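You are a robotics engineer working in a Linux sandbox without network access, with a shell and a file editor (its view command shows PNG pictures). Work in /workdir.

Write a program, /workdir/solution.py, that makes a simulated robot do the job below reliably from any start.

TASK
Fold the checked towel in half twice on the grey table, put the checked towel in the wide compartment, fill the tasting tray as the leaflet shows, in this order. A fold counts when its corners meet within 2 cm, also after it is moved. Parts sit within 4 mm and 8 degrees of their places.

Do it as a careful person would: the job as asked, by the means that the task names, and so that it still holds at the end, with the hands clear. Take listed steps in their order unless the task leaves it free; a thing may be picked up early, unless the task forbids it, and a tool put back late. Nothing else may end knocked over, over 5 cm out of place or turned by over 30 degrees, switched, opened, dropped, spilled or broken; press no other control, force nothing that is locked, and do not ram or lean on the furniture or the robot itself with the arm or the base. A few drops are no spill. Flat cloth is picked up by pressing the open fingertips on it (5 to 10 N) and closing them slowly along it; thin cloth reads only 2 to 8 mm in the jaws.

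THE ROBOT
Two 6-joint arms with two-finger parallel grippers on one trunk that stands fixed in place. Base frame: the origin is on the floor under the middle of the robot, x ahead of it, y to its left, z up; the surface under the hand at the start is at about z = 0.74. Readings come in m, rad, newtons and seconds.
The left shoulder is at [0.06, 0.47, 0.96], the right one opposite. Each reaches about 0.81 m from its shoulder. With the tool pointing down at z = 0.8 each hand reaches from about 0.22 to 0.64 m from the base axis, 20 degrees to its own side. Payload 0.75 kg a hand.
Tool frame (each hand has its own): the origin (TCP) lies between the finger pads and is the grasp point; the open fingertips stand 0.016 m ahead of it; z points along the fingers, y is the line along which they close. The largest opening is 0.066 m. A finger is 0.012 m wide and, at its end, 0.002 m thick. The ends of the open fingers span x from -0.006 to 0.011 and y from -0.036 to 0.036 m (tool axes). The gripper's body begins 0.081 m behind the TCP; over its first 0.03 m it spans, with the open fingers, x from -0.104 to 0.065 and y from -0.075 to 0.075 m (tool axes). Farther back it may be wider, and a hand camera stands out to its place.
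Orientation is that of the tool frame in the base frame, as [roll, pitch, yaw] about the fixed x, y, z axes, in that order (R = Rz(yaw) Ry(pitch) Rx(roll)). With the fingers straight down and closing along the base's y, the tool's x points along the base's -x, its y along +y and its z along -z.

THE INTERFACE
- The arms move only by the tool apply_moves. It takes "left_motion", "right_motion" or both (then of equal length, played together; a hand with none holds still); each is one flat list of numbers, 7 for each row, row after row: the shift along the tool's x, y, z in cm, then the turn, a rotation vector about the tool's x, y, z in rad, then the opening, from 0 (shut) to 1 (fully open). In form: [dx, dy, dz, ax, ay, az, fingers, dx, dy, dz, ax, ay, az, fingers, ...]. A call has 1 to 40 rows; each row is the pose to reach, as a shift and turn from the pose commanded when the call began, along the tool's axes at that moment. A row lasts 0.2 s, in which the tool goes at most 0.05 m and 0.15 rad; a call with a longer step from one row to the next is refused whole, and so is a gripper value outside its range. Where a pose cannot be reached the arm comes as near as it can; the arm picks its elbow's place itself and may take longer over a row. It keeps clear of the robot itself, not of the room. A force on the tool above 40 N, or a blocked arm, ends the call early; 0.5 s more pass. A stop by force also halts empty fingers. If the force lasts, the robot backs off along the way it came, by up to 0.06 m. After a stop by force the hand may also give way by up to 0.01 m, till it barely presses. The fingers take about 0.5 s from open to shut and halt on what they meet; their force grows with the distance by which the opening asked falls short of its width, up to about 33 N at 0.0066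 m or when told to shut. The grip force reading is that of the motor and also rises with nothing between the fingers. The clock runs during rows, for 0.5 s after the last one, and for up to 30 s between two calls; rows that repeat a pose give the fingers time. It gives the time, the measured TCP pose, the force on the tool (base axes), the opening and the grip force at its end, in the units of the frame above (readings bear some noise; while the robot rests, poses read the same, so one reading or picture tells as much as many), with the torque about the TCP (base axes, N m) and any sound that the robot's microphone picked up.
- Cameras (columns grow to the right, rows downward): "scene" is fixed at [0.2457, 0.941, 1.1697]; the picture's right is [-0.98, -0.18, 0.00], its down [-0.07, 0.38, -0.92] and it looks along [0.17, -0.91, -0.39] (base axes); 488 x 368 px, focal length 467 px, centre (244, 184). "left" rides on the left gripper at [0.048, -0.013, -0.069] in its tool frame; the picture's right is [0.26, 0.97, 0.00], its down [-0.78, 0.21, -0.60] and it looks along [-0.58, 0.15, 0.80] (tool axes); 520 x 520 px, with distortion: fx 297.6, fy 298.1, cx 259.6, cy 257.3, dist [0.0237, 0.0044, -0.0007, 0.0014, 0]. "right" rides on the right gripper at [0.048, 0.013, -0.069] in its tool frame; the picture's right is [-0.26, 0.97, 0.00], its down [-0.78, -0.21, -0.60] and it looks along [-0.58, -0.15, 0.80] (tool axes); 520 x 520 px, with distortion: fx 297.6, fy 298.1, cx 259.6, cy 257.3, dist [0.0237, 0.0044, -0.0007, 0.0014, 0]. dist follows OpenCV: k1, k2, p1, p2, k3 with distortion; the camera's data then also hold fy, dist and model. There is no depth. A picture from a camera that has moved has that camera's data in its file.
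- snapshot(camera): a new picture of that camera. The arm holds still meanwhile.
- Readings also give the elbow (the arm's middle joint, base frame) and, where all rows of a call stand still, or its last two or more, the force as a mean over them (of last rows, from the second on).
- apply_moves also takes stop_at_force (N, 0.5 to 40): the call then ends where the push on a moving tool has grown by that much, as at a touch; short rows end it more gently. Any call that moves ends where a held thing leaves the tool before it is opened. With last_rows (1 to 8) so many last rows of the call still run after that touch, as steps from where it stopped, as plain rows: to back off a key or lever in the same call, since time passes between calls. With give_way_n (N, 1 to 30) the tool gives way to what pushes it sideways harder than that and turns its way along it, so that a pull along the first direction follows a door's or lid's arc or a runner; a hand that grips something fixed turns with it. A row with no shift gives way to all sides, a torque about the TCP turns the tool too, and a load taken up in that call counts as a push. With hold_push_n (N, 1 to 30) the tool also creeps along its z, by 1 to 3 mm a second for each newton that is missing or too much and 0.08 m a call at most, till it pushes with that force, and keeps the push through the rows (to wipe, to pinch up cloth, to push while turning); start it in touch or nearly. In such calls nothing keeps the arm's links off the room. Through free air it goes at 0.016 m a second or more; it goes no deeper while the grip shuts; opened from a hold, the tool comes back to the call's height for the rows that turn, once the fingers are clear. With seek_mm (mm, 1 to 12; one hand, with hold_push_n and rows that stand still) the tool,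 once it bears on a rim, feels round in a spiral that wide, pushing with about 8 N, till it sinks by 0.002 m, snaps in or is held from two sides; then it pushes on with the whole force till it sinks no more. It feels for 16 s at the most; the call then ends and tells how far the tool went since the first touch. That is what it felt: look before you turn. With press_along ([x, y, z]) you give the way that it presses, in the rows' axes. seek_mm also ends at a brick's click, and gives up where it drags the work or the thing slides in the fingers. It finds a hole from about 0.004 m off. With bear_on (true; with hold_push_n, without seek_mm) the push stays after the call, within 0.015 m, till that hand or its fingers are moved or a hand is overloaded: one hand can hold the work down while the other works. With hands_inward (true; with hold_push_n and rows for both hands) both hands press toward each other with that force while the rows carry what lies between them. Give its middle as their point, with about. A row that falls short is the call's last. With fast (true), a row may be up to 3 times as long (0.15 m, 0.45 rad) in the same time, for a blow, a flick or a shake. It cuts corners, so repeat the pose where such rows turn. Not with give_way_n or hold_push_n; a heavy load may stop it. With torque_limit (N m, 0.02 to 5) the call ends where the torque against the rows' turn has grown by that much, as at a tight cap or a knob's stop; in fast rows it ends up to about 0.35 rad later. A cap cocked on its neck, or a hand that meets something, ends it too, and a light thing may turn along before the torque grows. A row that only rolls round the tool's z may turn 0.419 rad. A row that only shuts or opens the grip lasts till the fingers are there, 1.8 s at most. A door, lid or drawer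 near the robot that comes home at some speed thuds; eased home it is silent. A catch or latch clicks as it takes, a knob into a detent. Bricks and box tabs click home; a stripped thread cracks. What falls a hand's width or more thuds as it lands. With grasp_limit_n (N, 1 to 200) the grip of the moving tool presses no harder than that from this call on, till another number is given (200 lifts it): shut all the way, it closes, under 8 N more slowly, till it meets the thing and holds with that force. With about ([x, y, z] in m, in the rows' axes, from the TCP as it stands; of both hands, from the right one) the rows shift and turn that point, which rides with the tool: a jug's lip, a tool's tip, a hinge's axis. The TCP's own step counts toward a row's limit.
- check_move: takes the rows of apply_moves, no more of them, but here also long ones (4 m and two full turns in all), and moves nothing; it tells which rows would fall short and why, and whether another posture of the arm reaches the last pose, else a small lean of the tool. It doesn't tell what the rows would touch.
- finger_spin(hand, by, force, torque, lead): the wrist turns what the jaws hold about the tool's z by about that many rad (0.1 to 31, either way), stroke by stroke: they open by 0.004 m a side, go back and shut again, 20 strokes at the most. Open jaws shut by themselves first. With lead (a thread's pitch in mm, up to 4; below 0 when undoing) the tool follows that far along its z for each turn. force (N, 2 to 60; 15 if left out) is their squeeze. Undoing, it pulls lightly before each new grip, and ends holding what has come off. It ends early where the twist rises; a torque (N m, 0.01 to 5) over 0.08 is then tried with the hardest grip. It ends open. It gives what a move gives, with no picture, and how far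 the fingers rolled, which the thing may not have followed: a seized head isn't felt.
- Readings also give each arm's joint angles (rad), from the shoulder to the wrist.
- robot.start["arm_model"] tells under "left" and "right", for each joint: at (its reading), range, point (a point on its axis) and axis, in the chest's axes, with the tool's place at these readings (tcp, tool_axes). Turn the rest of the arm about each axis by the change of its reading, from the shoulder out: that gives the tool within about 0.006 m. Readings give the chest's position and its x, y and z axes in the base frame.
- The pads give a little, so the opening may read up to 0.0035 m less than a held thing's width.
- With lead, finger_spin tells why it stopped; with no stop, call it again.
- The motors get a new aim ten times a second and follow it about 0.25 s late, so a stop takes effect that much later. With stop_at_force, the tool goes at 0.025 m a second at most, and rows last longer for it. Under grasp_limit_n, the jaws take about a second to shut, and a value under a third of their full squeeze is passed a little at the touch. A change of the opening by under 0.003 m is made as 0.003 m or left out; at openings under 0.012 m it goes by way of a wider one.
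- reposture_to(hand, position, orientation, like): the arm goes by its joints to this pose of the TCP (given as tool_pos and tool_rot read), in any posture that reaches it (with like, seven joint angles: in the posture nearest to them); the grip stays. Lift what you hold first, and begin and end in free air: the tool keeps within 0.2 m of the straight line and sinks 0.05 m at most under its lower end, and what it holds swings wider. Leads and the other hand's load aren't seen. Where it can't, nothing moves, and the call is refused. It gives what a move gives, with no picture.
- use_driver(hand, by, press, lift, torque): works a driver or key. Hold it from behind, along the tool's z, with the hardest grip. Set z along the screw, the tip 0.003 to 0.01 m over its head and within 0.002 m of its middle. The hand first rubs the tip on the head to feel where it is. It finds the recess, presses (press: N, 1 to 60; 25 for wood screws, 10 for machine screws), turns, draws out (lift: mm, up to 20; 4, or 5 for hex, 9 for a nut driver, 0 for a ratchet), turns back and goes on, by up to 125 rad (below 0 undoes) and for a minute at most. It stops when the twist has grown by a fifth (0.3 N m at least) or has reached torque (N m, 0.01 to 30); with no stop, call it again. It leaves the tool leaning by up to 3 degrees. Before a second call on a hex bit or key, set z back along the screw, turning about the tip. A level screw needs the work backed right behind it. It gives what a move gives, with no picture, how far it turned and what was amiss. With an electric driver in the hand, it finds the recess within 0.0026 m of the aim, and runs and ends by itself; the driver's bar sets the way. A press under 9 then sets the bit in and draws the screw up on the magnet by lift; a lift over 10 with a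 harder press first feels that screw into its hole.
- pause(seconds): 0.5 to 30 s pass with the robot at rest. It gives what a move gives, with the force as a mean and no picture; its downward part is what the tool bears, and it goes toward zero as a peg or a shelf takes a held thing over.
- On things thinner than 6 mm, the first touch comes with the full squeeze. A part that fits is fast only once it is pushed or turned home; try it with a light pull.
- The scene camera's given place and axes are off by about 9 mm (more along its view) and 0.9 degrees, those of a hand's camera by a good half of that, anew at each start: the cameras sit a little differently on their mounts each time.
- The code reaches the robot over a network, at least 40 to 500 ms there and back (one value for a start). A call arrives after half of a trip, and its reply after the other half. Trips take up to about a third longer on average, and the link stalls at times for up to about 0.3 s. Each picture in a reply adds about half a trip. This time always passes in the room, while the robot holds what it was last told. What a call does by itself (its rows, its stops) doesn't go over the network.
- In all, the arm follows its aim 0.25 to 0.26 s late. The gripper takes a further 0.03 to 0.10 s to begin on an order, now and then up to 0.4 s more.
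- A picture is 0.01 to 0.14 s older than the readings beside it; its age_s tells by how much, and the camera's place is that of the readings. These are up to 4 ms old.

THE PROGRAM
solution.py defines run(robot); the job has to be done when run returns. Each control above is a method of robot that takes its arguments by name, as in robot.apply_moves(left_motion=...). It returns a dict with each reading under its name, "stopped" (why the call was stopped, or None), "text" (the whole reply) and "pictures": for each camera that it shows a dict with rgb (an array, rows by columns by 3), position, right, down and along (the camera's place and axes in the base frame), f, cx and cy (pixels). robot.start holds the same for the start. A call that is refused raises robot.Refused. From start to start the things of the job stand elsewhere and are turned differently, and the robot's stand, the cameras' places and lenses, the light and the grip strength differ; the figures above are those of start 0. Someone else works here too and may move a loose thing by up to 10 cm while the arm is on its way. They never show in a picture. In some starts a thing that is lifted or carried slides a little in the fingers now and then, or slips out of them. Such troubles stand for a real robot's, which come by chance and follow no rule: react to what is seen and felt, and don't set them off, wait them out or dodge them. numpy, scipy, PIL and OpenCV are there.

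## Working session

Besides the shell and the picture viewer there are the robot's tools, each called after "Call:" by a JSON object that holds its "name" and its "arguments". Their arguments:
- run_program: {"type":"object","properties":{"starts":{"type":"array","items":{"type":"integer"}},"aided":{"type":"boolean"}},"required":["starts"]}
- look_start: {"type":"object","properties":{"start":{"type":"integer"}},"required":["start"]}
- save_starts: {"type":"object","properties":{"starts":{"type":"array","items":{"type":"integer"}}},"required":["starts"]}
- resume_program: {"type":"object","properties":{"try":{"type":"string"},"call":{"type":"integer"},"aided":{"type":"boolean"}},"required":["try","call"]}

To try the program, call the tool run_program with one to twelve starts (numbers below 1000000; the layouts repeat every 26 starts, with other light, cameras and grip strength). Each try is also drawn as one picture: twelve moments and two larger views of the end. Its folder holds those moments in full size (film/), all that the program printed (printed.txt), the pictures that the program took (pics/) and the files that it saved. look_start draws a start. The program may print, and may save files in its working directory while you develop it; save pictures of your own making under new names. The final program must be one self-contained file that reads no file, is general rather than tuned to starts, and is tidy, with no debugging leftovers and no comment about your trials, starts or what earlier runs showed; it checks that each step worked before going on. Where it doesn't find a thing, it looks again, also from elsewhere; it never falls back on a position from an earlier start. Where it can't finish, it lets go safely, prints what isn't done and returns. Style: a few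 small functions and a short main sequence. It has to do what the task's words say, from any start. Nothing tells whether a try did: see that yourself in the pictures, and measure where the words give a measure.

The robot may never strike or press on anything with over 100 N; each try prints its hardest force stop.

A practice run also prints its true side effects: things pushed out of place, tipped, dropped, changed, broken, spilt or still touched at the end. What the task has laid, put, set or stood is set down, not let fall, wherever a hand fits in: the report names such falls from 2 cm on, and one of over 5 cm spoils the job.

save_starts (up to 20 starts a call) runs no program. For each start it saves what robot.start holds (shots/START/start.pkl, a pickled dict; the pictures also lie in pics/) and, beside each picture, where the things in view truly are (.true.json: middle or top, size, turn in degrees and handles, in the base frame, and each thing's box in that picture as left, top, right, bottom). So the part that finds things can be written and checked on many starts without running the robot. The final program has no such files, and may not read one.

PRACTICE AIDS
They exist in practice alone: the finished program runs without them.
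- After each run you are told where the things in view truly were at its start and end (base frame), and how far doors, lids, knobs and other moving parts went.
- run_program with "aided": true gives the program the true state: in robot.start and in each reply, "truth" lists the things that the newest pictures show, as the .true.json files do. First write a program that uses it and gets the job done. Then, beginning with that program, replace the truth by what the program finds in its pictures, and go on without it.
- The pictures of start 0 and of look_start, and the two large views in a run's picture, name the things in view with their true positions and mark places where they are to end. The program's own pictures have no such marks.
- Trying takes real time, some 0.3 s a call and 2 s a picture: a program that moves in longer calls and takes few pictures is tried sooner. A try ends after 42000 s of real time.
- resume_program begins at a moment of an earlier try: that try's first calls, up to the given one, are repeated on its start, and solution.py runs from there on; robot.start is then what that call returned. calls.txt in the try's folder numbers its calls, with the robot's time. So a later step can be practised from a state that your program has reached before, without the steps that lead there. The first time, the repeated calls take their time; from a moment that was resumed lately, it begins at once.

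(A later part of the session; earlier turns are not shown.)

```bash
cd /workdir/dev/parts; cat p2_view.py p3_towel.py p4_survey.py p5_checks.py
```

```text
# ---------------------------------------------------------------- pictures

def camera_pose(picture):
    axes = np.array([picture["right"], picture["down"], picture["along"]], float).T
    return pose(turn(angle_of(axes)), np.array(picture["position"], float))


class View:
    """A picture of a hand's camera, with the true pose of the camera and the tool."""

    def __init__(self, picture, arm):
        self.rgb, self.arm = picture["rgb"], arm
        self.lens = np.array([[picture["f"], 0, picture["cx"]], [0, picture["fy"], picture["cy"]], [0, 0, 1.0]])
        self.distortion = np.array(picture["dist"], float)
        self.joints, self.reading, self.width = arm.joints, arm.reading, arm.width
        self.logs = cv2.GaussianBlur(np.log(self.rgb.astype(np.float32) + 25), (0, 0), 0.8)
        self.update()

    def update(self, offsets=None):
        """Work out the true poses from the arm's calibration."""
        arm = self.arm
        self.tool = arm.correction(self.joints, arm.offsets if offsets is None else offsets) @ self.reading
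        self.camera = self.tool @ arm.mount @ arm.remount

    def project(self, points, camera=None):
        camera = self.camera if camera is None else camera
        local = (np.asarray(points, float) - camera[:3, 3]) @ camera[:3, :3]
        x, y = (np.clip(local[..., k] / np.maximum(local[..., 2], 1e-3), -3, 3) for k in (0, 1))
        k1, k2, p1, p2, _ = self.distortion
        r2 = x * x + y * y
        radial = 1 + k1 * r2 + k2 * r2 * r2
        bent = np.stack([x * radial + 2 * p1 * x * y + p2 * (r2 + 2 * x * x),
                         y * radial + p1 * (r2 + 2 * y * y) + 2 * p2 * x * y], -1)
        return bent * np.diag(self.lens)[:2] + self.lens[:2, 2]

    def rays(self, pixels):
        flat = cv2.undistortPoints(np.asarray(pixels, float).reshape(-1, 1, 2), self.lens, self.distortion)
        return np.c_[flat[:, 0], np.ones(len(flat))] @ self.camera[:3, :3].T

    def ground(self, pixels, z):
        """Where these pixels lie if they are at height z."""
        rays, eye = self.rays(pixels), self.camera[:3, 3]
        return eye + rays * ((z - eye[2]) / np.minimum(rays[:, 2], -1e-3))[:, None]

    def clear(self, margin=8):
        """Mask of the pixels that the hand's own fingers leave free."""
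        mask = np.zeros(self.rgb.shape[:2], np.uint8)
        for side in (-1, 1):
            shape = FINGER_HULL * [1, side, 1] + [0, side * self.width / 2, 0]
            shape = (shape[:, None] + (shape[None] - shape[:, None]) * np.linspace(0, 1, 5)[:, None, None, None])
            outline = self.project(place(self.tool, shape.reshape(-1, 3)))
            cv2.fillConvexPoly(mask, cv2.convexHull(outline.astype(np.int32)), 1)
        mask[[0, -1]] = mask[:, [0, -1]] = 1
        return cv2.dilate(mask, cv2.getStructuringElement(cv2.MORPH_ELLIPSE, (2 * margin + 1,) * 2)) == 0

    def plan(self, grid, image):
        """`image` as it appears at the 3-D points of `grid`."""
        pixels = self.project(grid).astype(np.float32)
        pixels[(grid - self.camera[:3, 3]) @ self.camera[:3, 2] < 0.02] = -9
        return cv2.remap(image, pixels[..., 0], pixels[..., 1], cv2.INTER_LINEAR)

    def edges(self, pixels, normals, span):
        """For each pixel, how far along its normal the strongest edge nearby lies, and its strength."""
        along = np.arange(-span - 1, span + 1.01, 0.5)
        across = normals[:, ::-1] * [-1, 1]
        profile = 0
        for aside in (-1.5, 0, 1.5):
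            spots = (pixels[:, None] + across[:, None] * aside + normals[:, None] * along[:, None]).astype(np.float32)
            profile += cv2.remap(self.logs, spots[..., 0], spots[..., 1], cv2.INTER_LINEAR,
                                 borderMode=cv2.BORDER_REPLICATE) / 3
        slope = norm(profile[:, 2:] - profile[:, :-2])
        before, here, after, along = slope[:, :-2], slope[:, 1:-1], slope[:, 2:], along[2:-2]
        score = np.where((here >= before) & (here >= after), here, 0) * np.exp(-0.8 * (along / span) ** 2)
        best = np.arange(len(pixels)), score.argmax(1)
        a, b, c = before[best], here[best], after[best]
        return along[best[1]] + np.clip(0.25 * (a - c) / np.minimum(a - 2 * b + c, -1e-6), -0.25, 0.25), score[best]

    def outline(self, points, tangents):
        """Pixels and picture normals of points on 3-D edges."""
        pixels = self.project(points)
        return pixels, unit(self.project(points + 1e-4 * tangents) - pixels)[:, ::-1] * [1, -1]

    def sweep(self, edges, shifts, mask, blur):
        """How well 3-D edges lie on the picture's edges when they are moved by each of these shifts."""
        tones = cv2.GaussianBlur(self.logs - 0.6 * self.logs.mean(2, keepdims=True), (0, 0), blur)
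        grid, normals = edges[0] + shifts[:, None], self.outline(*edges)[1]
        slopes = sum(self.plan(grid, mask[..., None] * cv2.Sobel(tones, -1, 1 - k, k)) * normals[:, k, None] for k in (0, 1))
        return np.sqrt(np.minimum(norm(slopes) * blur / 0.6, 1)).mean(1)

    def fit(self, shape, start, spread, spans, mask=None):
        """Move the numbers of `shape` (giving edge points and tangents) until it lies on the picture's edges.

        `spread` tells how far each number may be off. Gives the numbers and the share of points that fit.
        """
        start, spread = np.array(start, float), np.array(spread, float)
        numbers, share = start.copy(), 0.0
        for span in spans:
            pixels, normals = self.outline(*shape(numbers))
            seen = inside(np.ones(self.rgb.shape[:2], bool) if mask is None else mask, pixels)
            if seen.sum() < 12:
                return numbers, 0.0
            pixels, normals = pixels[seen], normals[seen]
            gaps, strength = self.edges(pixels, normals, span)
            slopes = np.stack([((self.project(shape(numbers + 1e-3 * step)[0][seen]) - pixels) * normals).sum(1)
                               for step in np.diag(spread)], 1) * 1e3
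            change, noise = np.zeros(len(start)), 0.25 * span
            for _ in range(5):
                weights = (strength > 0.02) / (noise ** 2 + (gaps - slopes @ change) ** 2) / 4
                change = np.linalg.solve(slopes.T @ (slopes * weights[:, None]) + np.eye(len(start)),
                                         slopes.T @ (gaps * weights) - (numbers - start) / spread)
            numbers = numbers + change * spread
            share = np.mean((abs(gaps - slopes @ change) < 0.9) & (strength > 0.02))
        return numbers, share


def inside(mask, pixels):
    """Which pixels lie on the mask."""
    cols, rows = np.moveaxis(np.round(pixels).astype(int), -1, 0)
    within = (cols >= 0) & (rows >= 0) & (cols < mask.shape[1]) & (rows < mask.shape[0])
    return within & mask[rows * within, cols * within]


def segment(start, end, count):
    start, end = np.array(start, float), np.array(end, float)
    return start + (end - start) * ((np.arange(count) + 0.5) / count)[:, None], np.tile(unit(end - start), (count, 1))


def joined(edges):
    return tuple(np.vstack(part) for part in zip(*edges))


def moved(frame, edges):
    return place(frame, edges[0]), edges[1] @ frame[:3, :3].T


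def table_grid(low, high, z, cell):
    x, y = np.meshgrid(np.arange(low[0], high[0], cell), np.arange(low[1], high[1], cell), indexing="ij")
    return np.stack([x, y, np.full_like(x, z)], -1)


# ---------------------------------------------------------------- calibration

FINGER_HULL = np.array([[0.0084, 0, 0.016], [-0.0013, 0, 0.016], [0.0084, 0.0025, 0.016], [-0.0213, 0.0052, -0.04],
                        [0.0156, 0.0176, -0.02], [0.021, 0.031, -0.04], [0.021, 0.0052, -0.04],
                        [-0.026, 0.006, -0.06], [0.021, 0.031, -0.06]])
CLOTH = TABLE + 0.002     # height of the flat towel's face
CHECK = 0.05              # spacing of its dark squares


def finger_edges(width):
    """The outline of both fingertips in the tool frame."""
    edges = []
    for side in (-1, 1):
        corner = lambda x, y, z: (x, side * (width / 2 - 0.0002 + y), z)
        edges += [segment(corner(0.0074, 0, 0.0159), corner(-0.0003, 0, 0.0159), 10),
                  segment(corner(-0.00125, 0, 0.0159), corner(-0.0213, 0.0054, -0.04), 20),
                  segment(corner(0.0084, 0.0023, 0.0159), corner(0.0156, 0.0176, -0.02), 20)]
    return joined(edges)


def calibrate_mount(views):
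    """Find how the camera sits on its hand from where the open fingers appear in its pictures."""
    view, arm = views[0], views[0].arm
    own = view.logs
    view.logs = np.mean([v.logs for v in views], 0)
    edges = moved(np.linalg.inv(arm.mount), finger_edges(view.width))
    shape = lambda six: moved(view.camera @ np.linalg.inv(nudge(six)), edges)
    steps = np.arange(-0.016, 0.0161, 0.001)
    shifts = np.stack(np.meshgrid(steps[6:-6], steps[6:-6], steps), -1).reshape(-1, 3)
    pixels, normals = view.project(edges[0] - shifts[:, None], np.eye(4)), view.outline(*shape(np.zeros(6)))[1]
    grey = cv2.GaussianBlur(view.logs.max(2), (0, 0), 1.5)
    sides = [cv2.remap(grey, *np.moveaxis(pixels + way * normals, -1, 0).astype(np.float32), cv2.INTER_LINEAR,
                       borderMode=cv2.BORDER_REPLICATE) for way in (-4, 4)]
    start = np.r_[0, 0, 0, shifts[np.minimum(abs(sides[0] - sides[1]), 0.6).mean(1).argmax()]]
    six, share = view.fit(shape, start, [0.006] * 3 + [0.005] * 3, (8, 6, 4, 3, 3))
    view.logs = own
    if share < 0.6:
        raise Failed(f"the {arm.name} camera does not show its fingers")
    arm.remount = nudge(six)
    for v in views:
        v.update()


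def dark_squares(view, z=CLOTH):
    """Pixels of the towel's dark blue squares, taken to lie at height z."""
    foot, cell = view.camera[:2, 3], 0.001
    reach = min(0.42, 1.7 * (view.camera[2, 3] - z))
    grid = table_grid(foot - reach, foot + reach, z, cell)
    logs, seen = view.plan(grid, view.logs), view.plan(grid, view.clear().astype(np.float32)) > 0.99
    blob = lambda image: cv2.GaussianBlur(image, (0, 0), 3.0)
    ring = lambda image: cv2.GaussianBlur(image, (0, 0), 9.0)
    red, blue = logs[..., 0].copy(), logs[..., 2] - logs[..., 0]
    score, tint = ring(red) - blob(red), blob(blue) - ring(blue)
    peaks = (score == ndimage.maximum_filter(score, 21)) & (score > 0.12) & (tint > 0.05)
    peaks &= ndimage.minimum_filter(seen, 27, mode="constant")
    if peaks.any():
        reddest = ndimage.maximum_filter(cv2.GaussianBlur(-blue, (0, 0), 2.0), 31)
        peaks &= reddest < np.percentile(reddest[peaks], 30) + 0.2
    sharp, spots = cv2.GaussianBlur(blue - red, (0, 0), 1.0), []
    for i, j in np.argwhere(peaks):
        patch = sharp[i - 11:i + 12, j - 11:j + 12]
        top, rim = np.median(patch[8:15, 8:15]), np.percentile(np.r_[patch[[0, -1]].ravel(), patch[:, [0, -1]].ravel()], 85)
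        weight = np.clip((patch - rim) / max(top - rim, 1e-3) * 4 - 1.5, 0, 1)
        if 110 < weight.sum() < 290:
            spots.append(grid[i, j] + np.r_[(np.array(ndimage.center_of_mass(weight)) - 11) * cell, 0])
    return view.project(np.reshape(spots, (-1, 3)))


def number_squares(spots):
    """Row and column of each of these squares in their largest patch (nan for strays); all as complex numbers."""
    gaps = spots[None] - spots[:, None]
    near = abs(abs(gaps) - CHECK) < 0.013
    gaps = gaps * np.exp(-1j * np.angle(np.sum(gaps[near] ** 4)) / 4) / CHECK
    steps = np.round(gaps)
    linked = near & (abs(gaps - steps) < 0.25)
    numbers = np.full(len(spots), np.nan, complex)
    if linked.any():
        queue = [linked.sum(1).argmax()]
        numbers[queue[0]] = 0
        for known in queue:
            for other in np.flatnonzero(linked[known] & np.isnan(numbers)):
                numbers[other] = numbers[known] + steps[known, other]
                queue.append(other)
    return numbers


def means(values, groups):
    return (np.bincount(groups, values.real) + 1j * np.bincount(groups, values.imag)) / np.bincount(groups)


def sight_squares(views):
    """The views that show a patch of the towel, each with its squares' pixels and numbers."""
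    sightings = []
    for view in views:
        pixels = dark_squares(view)
        numbers = number_squares(flat(view.ground(pixels, CLOTH))) if len(pixels) > 5 else np.array([np.nan])
        if np.isfinite(numbers).sum() > 5:
            sightings.append((view, pixels[np.isfinite(numbers)], numbers[np.isfinite(numbers)]))
    return sightings


def calibrate_joints(arms, sightings):
    """Find the joints' offsets that make all pictures agree on the flat towel's squares.

    Gives the squares' rows and columns, their places, and how often each was seen.
    """
    if any(sum(view.arm is arm for view, _, _ in sightings) < 4 for arm in arms):
        raise Failed("too few pictures agree on the towel")
    mounts = [arm.remount for arm in arms]
    which = np.concatenate([np.full(len(pixels), k) for k, (_, pixels, _) in enumerate(sightings)])
    numbers = np.concatenate([numbers for _, _, numbers in sightings])

    def spots(guess):
        for arm, mount, nine in zip(arms, mounts, guess.reshape(-1, 9)):
            tips = place(np.linalg.inv(arm.mount @ mount), TIP)
            arm.offsets = nine[:6] * np.radians([1, 1, 1, 2, 2, 2])
            arm.remount = mount @ pose(turn(0.005 * nine[6:]), tips, tips)
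        for view, _, _ in sightings:
            view.update()
        return np.concatenate([flat(view.ground(pixels, CLOTH)) for view, pixels, _ in sightings])

    def off_grid(places, numbers, groups):
        """How far squares lie off a regular grid that each group may shift; and that grid's step."""
        places, numbers = places - means(places, groups)[groups], numbers - means(numbers, groups)[groups]
        step = CHECK * np.exp(1j * np.angle(np.vdot(numbers, places)))
        return places - step * numbers, step

    def residuals(guess):
        places = spots(guess)
        middles = means(places, square)
        return np.r_[(places - middles[square]) / noise,
                     off_grid(middles, keys, np.zeros(len(keys), int))[0] / 0.005].view(float)

    guess, _ = best_fit(lambda guess: off_grid(spots(guess), numbers, which)[0].view(float) / 0.005, 9 * len(arms), 3)
    noise = np.concatenate([0.0002 + 0.001 * norm(view.ground(pixels, CLOTH) - view.camera[:3, 3])
                            for view, pixels, _ in sightings])
    places = spots(guess)
    shifts = places / off_grid(places, numbers, which)[1] - numbers
    shifts = means(shifts / noise ** 4, which) / means(1 / noise ** 4, which)
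    origin = np.angle(np.exp(2j * np.pi * shifts.view(float).reshape(-1, 2)).sum(0)).view(complex) / (2 * np.pi)
    keys, square = np.unique(numbers + np.round(shifts - origin)[which], return_inverse=True)
    guess, left = best_fit(residuals, 9 * len(arms), 7)
    misfits = [np.median(abs(left.view(complex)[:len(which)][which == k])) for k in range(len(sightings))]
    if max(misfits) < 2.5:
        return keys, means(spots(guess), square), np.bincount(square)
    for arm, mount in zip(arms, mounts):
        arm.remount = mount
    return calibrate_joints(arms, [s for s, misfit in zip(sightings, misfits) if misfit < max(misfits)])


# ---------------------------------------------------------------- the towel

TOWEL = 0.30 + 0.40j      # its length away from the robot and across; places on it are complex numbers as well


def stripes_at(views, sheet, spots, across):
    """How much darker the towel is on these spots of its stripes than `across` from them."""
    contrasts = []
    for view in views:
        clear = view.clear()
        trios = [view.project(np.c_[p.real, p.imag, np.full(len(p), CLOTH)])
                 for p in (sheet(spots + way * across) for way in (0, -1, 1))]
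        seen = np.all([inside(clear, pixels) for pixels in trios], 0)
        on, one, other = (view.logs[tuple(np.round(pixels[seen]).astype(int).T[::-1])][:, 0] for pixels in trios)
        contrasts += list(np.minimum(one, other) - on)
    return np.median(contrasts) if contrasts else 0.0


def smooth_map(sources, targets, reach=0.07):
    """A smooth function through the plane that takes the sources to the targets."""
    def mapping(spots):
        out = []
        for spot in np.ravel(spots):
            gaps = sources - spot
            weights = 1 / (1 + (abs(gaps) / reach) ** 3)
            basis = np.c_[np.ones(len(gaps)), gaps.real, gaps.imag] * weights[:, None]
            out.append(np.linalg.lstsq(basis, targets * weights, rcond=None)[0][0])
        return np.reshape(out, np.shape(spots))
    return mapping


def map_towel(views, keys, places, counts):
    """A function from places on the flat towel (0 is its near right corner) to places on the table."""
    size = np.round(TOWEL / CHECK)
    within = lambda first: ((keys - first).real >= 0) & ((keys - first).real < size.real) & \
                           ((keys - first).imag >= 0) & ((keys - first).imag < size.imag)
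    first = max((a + 1j * b for a in set(keys.real) for b in set(keys.imag)), key=lambda f: counts[within(f)].sum())
    good = within(first)
    if len(set(keys[good].real)) < size.real or len(set(keys[good].imag)) < size.imag:
        raise Failed("only a part of the towel is to be seen")
    spots = (keys[good] - first) * CHECK
    sheet, margin = smooth_map(spots, places[good]), 0
    for along, across, length, count in ((1, 1j, TOWEL.real, size.imag), (1j, 1, TOWEL.imag, size.real)):
        row = across * CHECK * np.arange(1, count - 1)
        before, after = (stripes_at(views, sheet, row + along * beyond, across * CHECK / 2)
                         for beyond in (-CHECK / 2, length - CHECK / 2))
        margin += along * (0.007 if after > before else CHECK - 0.007)
    return smooth_map(spots + margin, places[good])


def survey_towel(arms):
    """Look at the towel from several sides with both hands, calibrate the arms on it, and map it."""
    def look_from(tilt, heading, ahead, aside, z):
        spot = lambda arm: at([centre.real + ahead, centre.imag + arm.side * aside], z)
        move({arm: arm.nearest(pose(aim(tilt, -arm.side * heading), spot(arm))) for arm in arms})
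        return [arm.look() for arm in arms]

    centre = 0.45 + 0j
    views = look_from(-15, 0, -0.12, 0.14, 1.0)
    spots = np.concatenate([flat(view.ground(dark_squares(view), CLOTH)) for view in views])
    if len(spots) > 10:
        centre = np.clip(np.median(spots.real), 0.36, 0.54) + 1j * np.clip(np.median(spots.imag), -0.05, 0.05)
    for station in ((-10, -25, -0.10, 0.12, 0.91), (25, 30, -0.08, 0.13, 0.90), (-10, 95, 0.03, 0.22, 0.94),
                    (20, 75, -0.04, 0.36, 0.95), (-20, 30, -0.06, 0.15, 0.93)):
        views += look_from(*station)
    for arm in arms:
        calibrate_mount([view for view in views if view.arm is arm])
    squares = calibrate_joints(arms, sight_squares(views))
    for arm in arms:
        arm.goal = arm.tool
    for view in views:
        view.update()
    for arm in arms:
        balance_white(arm, views)
    return map_towel(views, *squares), views


CELL = 0.002


def stripe_plan(views, grid):
    """How much darker and bluer than its surroundings each point of the grid looks, and whether it is seen."""
    total, weight = np.zeros((2, *grid.shape[:2]), np.float32)
    for view in views:
        logs = view.plan(grid, view.logs)
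        seen = view.plan(grid, view.clear().astype(np.float32)) > 0.99
        if seen.sum() < 100:
            continue
        black = ndimage.binary_dilation(logs.max(2) < np.percentile(logs.max(2)[seen], 70) - 0.85, iterations=2)
        wooden = logs[..., 0] - logs[..., 2] > np.percentile((logs[..., 0] - logs[..., 2])[seen], 40) + 0.35
        used = (seen & ~black & ~ndimage.binary_dilation(wooden, iterations=2)).astype(np.float32)
        blur = lambda image, by: cv2.GaussianBlur(image * used, (0, 0), by) / (cv2.GaussianBlur(used, (0, 0), by) + 1e-4)
        tone = logs[..., 2] - 1.5 * logs[..., 0]
        total += used * np.clip((blur(tone, 1) - blur(tone, 9)) / 0.15, -1.5, 3)
        weight += seen & ~black
    return total / np.maximum(weight, 1), np.minimum(weight, 1)


def plain(stripes, seen):
    """Where the plan shows no pattern."""
    return seen * (cv2.blur(abs(stripes), (13, 13)) < 0.4 * cv2.blur(seen, (13, 13)))


def find_checks(views, corner, way, span, margin, z, reach=0.03, turns=8, plane=np.eye(4)):
    """Find a flat piece of the towel's pattern near where its `corner` and its direction `way` are expected.

    The piece covers the places corner + way * (a + 1j * b) between the two complex numbers of `span`; a dark square
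    lies at a + 1j * b = `margin`. Gives corner, way, and the share of the piece that is seen and fits.
    """
    middle = (span[0] + span[1]) / 2
    half, more = int(abs(span[1] - middle) / CELL) + 2, int(reach / CELL)
    steps = CELL * np.arange(-half - more, half + more + 1)
    offsets = steps[:, None] + 1j * steps[None]
    places = corner + way * middle + offsets
    stripes, seen = stripe_plan(views, place(plane, at_height(places, z)))
    stripe = lambda t: np.clip((0.007 - abs((t + CHECK / 2) % CHECK - CHECK / 2)) / 0.005 + 0.5, 0, 1)
    best = (-np.inf,)
    for turned in way * np.exp(1j * np.radians(np.arange(-turns, turns + 0.1, 1.0))):
        own = offsets[more:-more, more:-more] / turned
        within = (abs(own.real) < abs((span[1] - middle).real)) & (abs(own.imag) < abs((span[1] - middle).imag))
        one, other = stripe((own + middle - margin).real), stripe((own + middle - margin).imag)
        model = (within * (one + other + one * other - 0.64)).astype(np.float32)
        score = (cv2.matchTemplate(stripes, model, cv2.TM_CCORR)
                 - cv2.matchTemplate(0.3 * seen + plain(stripes, seen), model ** 2, cv2.TM_CCORR))
        i, j = np.unravel_index(score.argmax(), score.shape)
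        found = places[i + half, j + half] - turned * middle, turned, score[i, j] / (0.7 * (model ** 2).sum())
        best = max(best, (score[i, j], found), key=lambda pair: pair[0])
    return best[1]
```

```bash
cd /workdir/dev/parts; cat p5b_cloth.py p5c_fold.py p9z_run.py
```

```text
# ---------------------------------------------------------------- handling cloth

# Places on the table are complex numbers x + iy here, and so are directions.
CLOSING = np.linspace(1, 0, 15)           # a pinch shuts in these steps


def over(spot, height):
    return at_height(spot, TABLE + height)


def degrees(way):
    return float(np.angle(way, deg=True))


def leaned(lean):
    """The turn that leans an upright hand by abs(lean) degrees in the direction of `lean`."""
    return turn(np.radians(np.cross(UP, at_height(complex(lean), 0))))


def top_pinch(spot, heading, opening):
    """Poses and openings that pinch up the top layer at a spot."""
    return [pose(aim(0, heading), over(spot, 0.001), TIP)] * len(CLOSING), opening * CLOSING


def edge_pinch(edge, out, overlap, high, opening, lean, ahead=0.0):
    """Poses and openings that take all layers at an edge which faces `out`.

    The outer finger slides along the table; the inner one stays `overlap` inside the edge and `high` above the table.
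    """
    path = []
    for k, width in enumerate(opening * CLOSING * JAWS):
        roll = np.arcsin(min(high / max(width, 1e-6), np.sin(np.radians(lean))))
        outer = edge + out * (width * np.cos(roll) - overlap - ahead * min(k / 3, 1))
        rot = leaned(out * np.degrees(roll)) @ aim(0, degrees(out * 1j))
        path.append(pose(rot, over(outer, 0.0005), TIP + [0, np.sign(rot[:, 1] @ at_height(out, 0)) * width / 2, 0]))
    return path, opening * CLOSING


def braced(arm, goal):
    """The pose leaned outwards by as much as the wrist gives when the fingers press on the table."""
    tips = place(goal, TIP)
    return pose(leaned(0.92 * np.exp(1j * np.angle(flat(tips - arm.points[1])))) @ goal[:3, :3], tips, TIP)


def press(arms, rows, force, paths=None, **options):
    down = [round(float(v), 3) for v in -arms[0].goal[2, :3]]
    rub({arm: [arm.opening] * rows for arm in arms}, paths, hold_push_n=force, press_along=down, **options)


def pinch(plans, force):
    """Press the open fingertips on the cloth and shut them along it. Gives the poses in which the hands hold it."""
    paths = {arm: [braced(arm, goal) for goal in path] for arm, (path, _) in plans.items()}
    move({arm: shifted(path[0], 0.022 * UP) for arm, path in paths.items()},
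         {arm: openings[0] for arm, (_, openings) in plans.items()}, within=0.002)
    move({arm: path[0] for arm, path in paths.items()}, step=0.005, free=False)
    press(list(plans), 6, force)
    trace("pressed", *[arm.tip - place(path[0], TIP) for arm, path in paths.items()])
    if rub({arm: np.r_[openings[1:], 0, 0] for arm, (_, openings) in plans.items()},
           {arm: path[1:] for arm, path in paths.items()})["stopped"]:
        rub({arm: np.r_[np.linspace(arm.width / JAWS, 0, 4)[1:], 0, 0, 0] for arm in plans})
    trace("pinch", *[arm.tip - place(path[-1], TIP) for arm, path in paths.items()], [arm.width for arm in plans])
    return {arm: path[-1] for arm, (path, _) in plans.items()}


def as_held(grips):
    """The grips, moved to where the fingertips have got to; heights then count from the table as it was felt."""
    return {arm: shifted(grip, arm.tip - place(grip, TIP)) for arm, grip in grips.items()}


def holds_cloth(arms):
    return all(arm.width > 0.001 for arm in arms)


def middle_of(grips):
    return np.mean([flat(place(grip, TIP)) for grip in grips.values()])


def carry(grips, stations, step=0.012, give=-1):
    """Take the hands' middle through stations of place, height, turn and lean; they lean towards `give` to reach them."""
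    paths = {arm: [arm.goal] for arm in grips}
    for spot, height, yaw, lean in stations:
        for more in range(0, 45, 2):
            frame = pose(leaned(lean + more * give) @ turn(np.radians(yaw) * UP), over(spot, height), over(middle_of(grips), 0))
            if all(arm.reaches(frame @ grip) for arm, grip in grips.items()):
                break
        count = max(rows_needed(paths[arm][-1], frame @ grip, step) for arm, grip in grips.items())
        for arm, grip in grips.items():
            paths[arm] += between(paths[arm][-1], frame @ grip, count)
    if play({arm: path[1:] + path[-1:] for arm, path in paths.items()})["stopped"] or not holds_cloth(grips):
        raise Failed("the towel is not in the fingers")


def release(arms, opening):
    rub({arm: np.linspace(0, opening, 4)[1:] for arm in arms})
    move({arm: shifted(arm.goal, 0.05 * UP) for arm in arms}, step=0.015)


def hands_off(arms):
    """Open the hands that are down at the table, and draw them up."""
    low = [arm for arm in arms if arm.tip[2] < TABLE + 0.07]
    if low:
        move({arm: shifted(arm.tool, (TABLE + 0.011 - arm.tip[2]) * UP) for arm in low}, step=0.008)
        release(low, 0.45)


def slide(arm, path):
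    """Press the open fingertips on the cloth and slide it along over the table."""
    move({arm: shifted(path[0], 0.04 * UP)}, {arm: 1})
    move({arm: path[0]}, step=0.006, free=False)
    press([arm], 4, 8)
    press([arm], len(path) - 1, 8, {arm: path[1:]})
    move({arm: shifted(arm.tool, 0.04 * UP)}, step=0.015)


def shed(arm, way):
    """Let go while moving on, so that the rear finger strokes the held hem flat."""
    start, lean = place(arm.goal, TIP), np.degrees(np.arcsin(-arm.goal[:3, 2] @ at_height(way, 0)))
    path, shares = [], np.linspace(0, 1, 11)[1:]
    openings = 0.45 * np.minimum(1, 2 * shares)
    for t, opening in zip(shares, openings):
        for more in range(0, 40, 2):
            goal = pose(leaned(way * ((lean + 5) * (1 - t) ** 2 - 5 - more)) @ aim(0, degrees(way) - 90),
                        start + at_height(0.05 * t * way, -min(0.012 * t, 0.004)), TIP - [0, opening * JAWS / 2, 0])
            if arm.reaches(shifted(goal, at_height(0.005 * way, 0.01))):
                break
        path.append(goal)
    play({arm: path}, {arm: openings})
    move({arm: shifted(arm.goal, at_height(-0.004 * way, 0.035))}, step=0.02)


def gaze(arm, target, far, tilt, heading):
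    """A pose from which the hand's camera looks at the target."""
    rot = aim(tilt, heading)
    return arm.nearest(pose(rot, target - far * rot @ [-np.sin(0.3), 0, np.cos(0.3)], arm.mount[:3, 3]))


# ---------------------------------------------------------------- folding the towel

HALF = 0.147              # width of the towel when it is folded once
PACK = -0.072 - 0.097j    # middle of the twice folded towel, from its corners
INSET = 0.084             # how far from the hems the strip's end is taken
HANGING = np.array([[1, 0, 0], [0, 0, -1], [0, 1, 0.0]])      # the plane in which the lifted strip hangs
P = dict(overlap=.047, high=.0036, aim=.011, lift=.085, force=10, ahead=0, spine=(.047, .0035, 1, 15, 0), sforce=10, land=.042)


def retried(step, arms, *arguments):
    """Do a step that finds and takes the towel; let go and start it afresh if it fails."""
    for spare in (2, 1, 0):
        try:
            return step(arms, *arguments, spare)
        except Failed as trouble:
            trace("AGAIN", str(trouble))
            if not spare:
                raise
            hands_off(arms)


def take_middle_line(arms, spare):
    """Find the towel and the tray, and lift the towel a little by both ends of its middle line."""
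    sheet, views = survey_towel(arms)
    tray = find_tray([view for view in views if view.arm.side < 0])
    trace("calib", arms, sheet)
    spots = sheet(TOWEL / 2 - 0.002 + np.array([0.175j, -0.177j]))
    yaw = degrees((spots[0] - spots[1]) / 1j)
    plans = {arm: top_pinch(spot, yaw - 90 * arm.side, 0.72) for arm, spot in zip(arms, spots)}
    move({arm: arm.nearest(shifted(path[0], 0.07 * UP)) for arm, (path, _) in plans.items()}, dict.fromkeys(arms, 0.72))
    grips = pinch(plans, 7)
    carry(grips, [(middle_of(grips), 0.05, 0, 0)])
    return grips, yaw, tray


def fold_once(grips, yaw, tray):
    """Lay the hanging towel down with the fold towards the robot. Gives the middle of the fold."""
    fold = tray.real - 0.135 + 1j * max(0, tray.imag + 0.391)
    carry(grips, [(fold + ahead, height, -yaw, 0) for ahead, height in ((0.225, 0.165), (0.195, 0.12), (0.11, 0.05), (0.012, 0.01))])
    release(grips, 0.35)
    trace("fold1")
    return fold


def pull_flat(arm, fold):
    """Draw the once folded towel to the left, which lets the creases run out of its right end."""
    slide(arm, [pose(aim(0, -90), over(fold + HALF / 2 + 1j * y, 0.004), TIP) for y in np.linspace(0.1, 0.155, 9)])


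def find_end(arms, fold, height):
    """The top corner at the right end of the once folded towel, and the way from its fold to its hems."""
    move({arm: arm.nearest(pose(aim(-10, -30 * arm.side), over(fold + 0.05 + 0.15j * arm.side, height)))
          for arm in arms}, dict.fromkeys(arms, 1))
    views = [arm.look() for arm in arms]
    corner, way, whole = find_checks(views, fold + HALF - 0.2j, 1, (0, -0.145 + 0.4j), -0.043 + 0.007j, 0.746, 0.08)
    corner, way, share = find_checks(views, corner, way, (0, -0.145 + 0.15j), -0.043 + 0.007j, 0.746, 0.014, 5)
    trace("see", 1, corner, way, share)
    if whole < 0.5:
        raise Failed("the towel does not lie flat after the first fold")
    return corner, way


def take_end(arms, fold, meeting, spare):
    """Pinch both layers of the once folded towel at its right end, while the left hand watches the `meeting` place."""
    left, right = arms
    if spare < 2:
        trace("probe")
        pull_flat(left, fold)
        trace("laid")
    corner, way = find_end(arms, fold + 0.04j * (2 - spare), 0.16)
    end = corner - INSET * way
    plan = edge_pinch(end, -1j * way, P['overlap'], P['high'], 1.0, 15, P['ahead'])
    move({right: shifted(plan[0][0], 0.04 * UP), left: gaze(left, over(end.real + 0.015 + meeting - 0.07j, 0.035), 0.28, 35, -80)})
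    grips = as_held(pinch({right: plan}, P['force']))
    if right.width < (0.0035 if spare else 0.001):
        raise Failed("the fingers missed a layer of the towel")
    return grips, -degrees(way)


def fold_again(arms, grips, yaw, meeting):
    """Take the strip's right end over to its left end. Gives the place of the corners, and the way from fold to hems."""
    (left, right), start = arms, middle_of(grips)
    line = start.real + meeting
    carry(grips, [(start + 0.01j, 0.06, yaw, 0), (start - 0.02j, 0.19, yaw, 0), (line - 0.26j, 0.19, yaw, 0),
                  (line - 0.2j, 0.17, yaw, 15j)], 0.02)
    view = left.look()
    trace("top")
    corner, way, share = find_checks([view], line + INSET, 1, (0, -0.145 - 0.13j), -0.043 - 0.043j, 0.746, 0.04)
    trace("see", 2, corner, way, share)
    held, slant, share = find_checks([view], INSET + 0.04j, 1, (0.04 - INSET - 0.045j, -0.04 - INSET - 0.1j), -0.043 - 0.007j,
                                     0, 0.024, 6, pose(HANGING, right.tip))
    trace("hang", np.array([held.real, held.imag]), degrees(slant), float(share))
    held = held - INSET * (slant - 1) if share > 0.6 else INSET + 0.033j
    flap = 0.058 if 0.026 < held.imag < 0.041 else (held.imag - 0.004) % CHECK + 0.025
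    move({left: shifted(left.goal, np.array([0, 0.07, 0.02]))})
    goal, yaw = corner + (P['aim'] - held.real - flap * 1j) * way, yaw + degrees(way)
    carry(grips, [(goal - 0.085j * way, 0.095, yaw, 20j), (goal - 0.026j * way, 0.04, yaw, 20j)], give=-1j)
    carry(grips, [(goal, 0.0125, yaw, 20j)], give=-1j)
    left.look()
    trace("down", right.tip - over(goal, .014))
    shed(right, 1j * way)
    return corner, way


def find_pack(arm, corner, way, z=0.751, turns=18):
    """The top corner of the twice folded towel and the way from its first fold to its hems, near these; and how flat it is."""
    views = []
    for aside in (-0.01 - 0.015j, -0.035 + 0.035j):
        move({arm: arm.nearest(pose(aim(-12, 0), over(corner + way * PACK + aside, 0.16)))}, {arm: 1})
        views.append(arm.look())
    corner, way, share = find_checks(views, corner, way, (0, -0.145 - 0.18j), -0.007 - 0.007j, z, 0.07, turns)
    trace("see", 0, corner, way, share)
    if share < 0.1:
        raise Failed("the folded towel is not where it was laid")
    return corner, way


def turn_pack(arm, corner, way, goal):
    """Press on the folded towel and slide it round, until its first fold faces the tray."""
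    start, by = corner + way * PACK, 90 - degrees(way)
    on = lambda tilt, t: pose(aim(tilt, by * t), over(start + (goal - start) * t + 0.02j * np.sin(np.pi * t), 0.007), TIP)
    tilt = next((tilt for tilt in range(0, 39, 3)
                 if all(arm.reaches(shifted(on(tilt, t), np.array([0, 0.01, 0.033]))) for t in (0, 0.5, 1))), 39)
    slide(arm, [on(tilt, t) for t in np.linspace(0, 1, 17)])


def take_pack(arms, middle, spare):
    """Take all four layers of the folded towel in the middle of its first fold, and lift that a little."""
    arm = arms[1]
    corner, way = find_pack(arm, middle - np.exp(1.2j) * PACK, np.exp(1.2j), turns=44)
    trace("twisted")
    if spare and abs(degrees(way) - 90) > 15:
        turn_pack(arm, corner, way, middle)
        raise Failed("the towel has slipped while it was turned")
    plan = edge_pinch(corner + way * (-HALF + 1j * PACK.imag), -way, *P['spine'])
    move({arm: arm.nearest(shifted(plan[0][0], 0.05 * UP))}, {arm: plan[1][0]})
    grips = as_held(pinch({arm: plan}, P['sforce']))
    carry(grips, [(middle_of(grips) + 0.012 * way, 0.035, 0, 0)], 0.015)
    arm.look()
    trace("lift", [arm.width])
    if spare and arm.width < 0.0025:
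        carry(grips, [(middle_of(grips) - 0.01 * way, height, 0, 0) for height in (0.02, 0.01)], 0.015)
        raise Failed("the fingers missed a layer of the towel")
    return grips, 90 - degrees(way)


def stow(arm, grips, yaw, middle):
    """Draw the folded towel by its first fold into the wide compartment, whose middle is given."""
    carry(grips, [(middle_of(grips) - 0.02j, P['lift'], 0, 0), (middle + 0.05j, P['lift'], yaw, 0)], 0.015)
    trace("over")
    carry(grips, [(middle - (P['land'] - 0.04) * 1j, 0.06, yaw, 0), (middle - P['land'] * 1j, 0.03, yaw, 0), (middle - P['land'] * 1j, 0.016, yaw, 0)], 0.015)
    trace("in")
    release([arm], 0.45)
    corner, way = find_pack(arm, middle - 1j * PACK, 1j, 0.759)
    trace("end")
    if abs(corner + way * PACK - middle) > 0.04:
        raise Failed("the towel does not lie within the wide compartment")


def put_away_towel(arms):
    """Fold the towel twice and put it in the tray. Gives the tray's pose."""
    left, right = arms
    grips, yaw, tray = retried(take_middle_line, arms)
    middle = flat(tray[:3, 3])
    fold, meeting = fold_once(grips, yaw, middle), 1j * max(middle.imag + 0.37, 0)
    corner, way = find_pack(right, *fold_again(arms, *retried(take_end, arms, fold, meeting), meeting))
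    trace("fold2")
    move({left: gaze(left, over(middle + 0.25j, 0.02), 0.36, 45, -80)})
    turn_pack(right, corner, way, middle + 0.288j)
    stow(right, *retried(take_pack, arms, middle + 0.288j), middle - 0.041j)
    return tray


# ---------------------------------------------------------------- the job

def give_up(arms, scene):
    """Put down whatever the hands hold, and take them clear."""
    try:
        if scene:
            recover(arms, scene)
            for arm in [arm for arm in arms if arm.load]:
                set_down(arm, scene.middle(arm.load), scene.things)
                park(arm, scene.things)
        else:
            hands_off(arms)
    except Failed as trouble:
        print("The hands could not be taken clear:", trouble)


def run(robot):
    arms, scene = both_arms(robot), None
    try:
        scene = Scene(put_away_towel(arms))
        fill_tray(arms, scene)
        park(arms[1], scene.things)
    except Failed as trouble:
        give_up(arms, scene)
        undone = ["towel"] * (not scene) + [part.name for part in LEAFLET if not scene or part not in scene.seated]
        print(f"Stopped, as {trouble}. Not in the tray: {', '.join(undone) or 'nothing'}.")
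```

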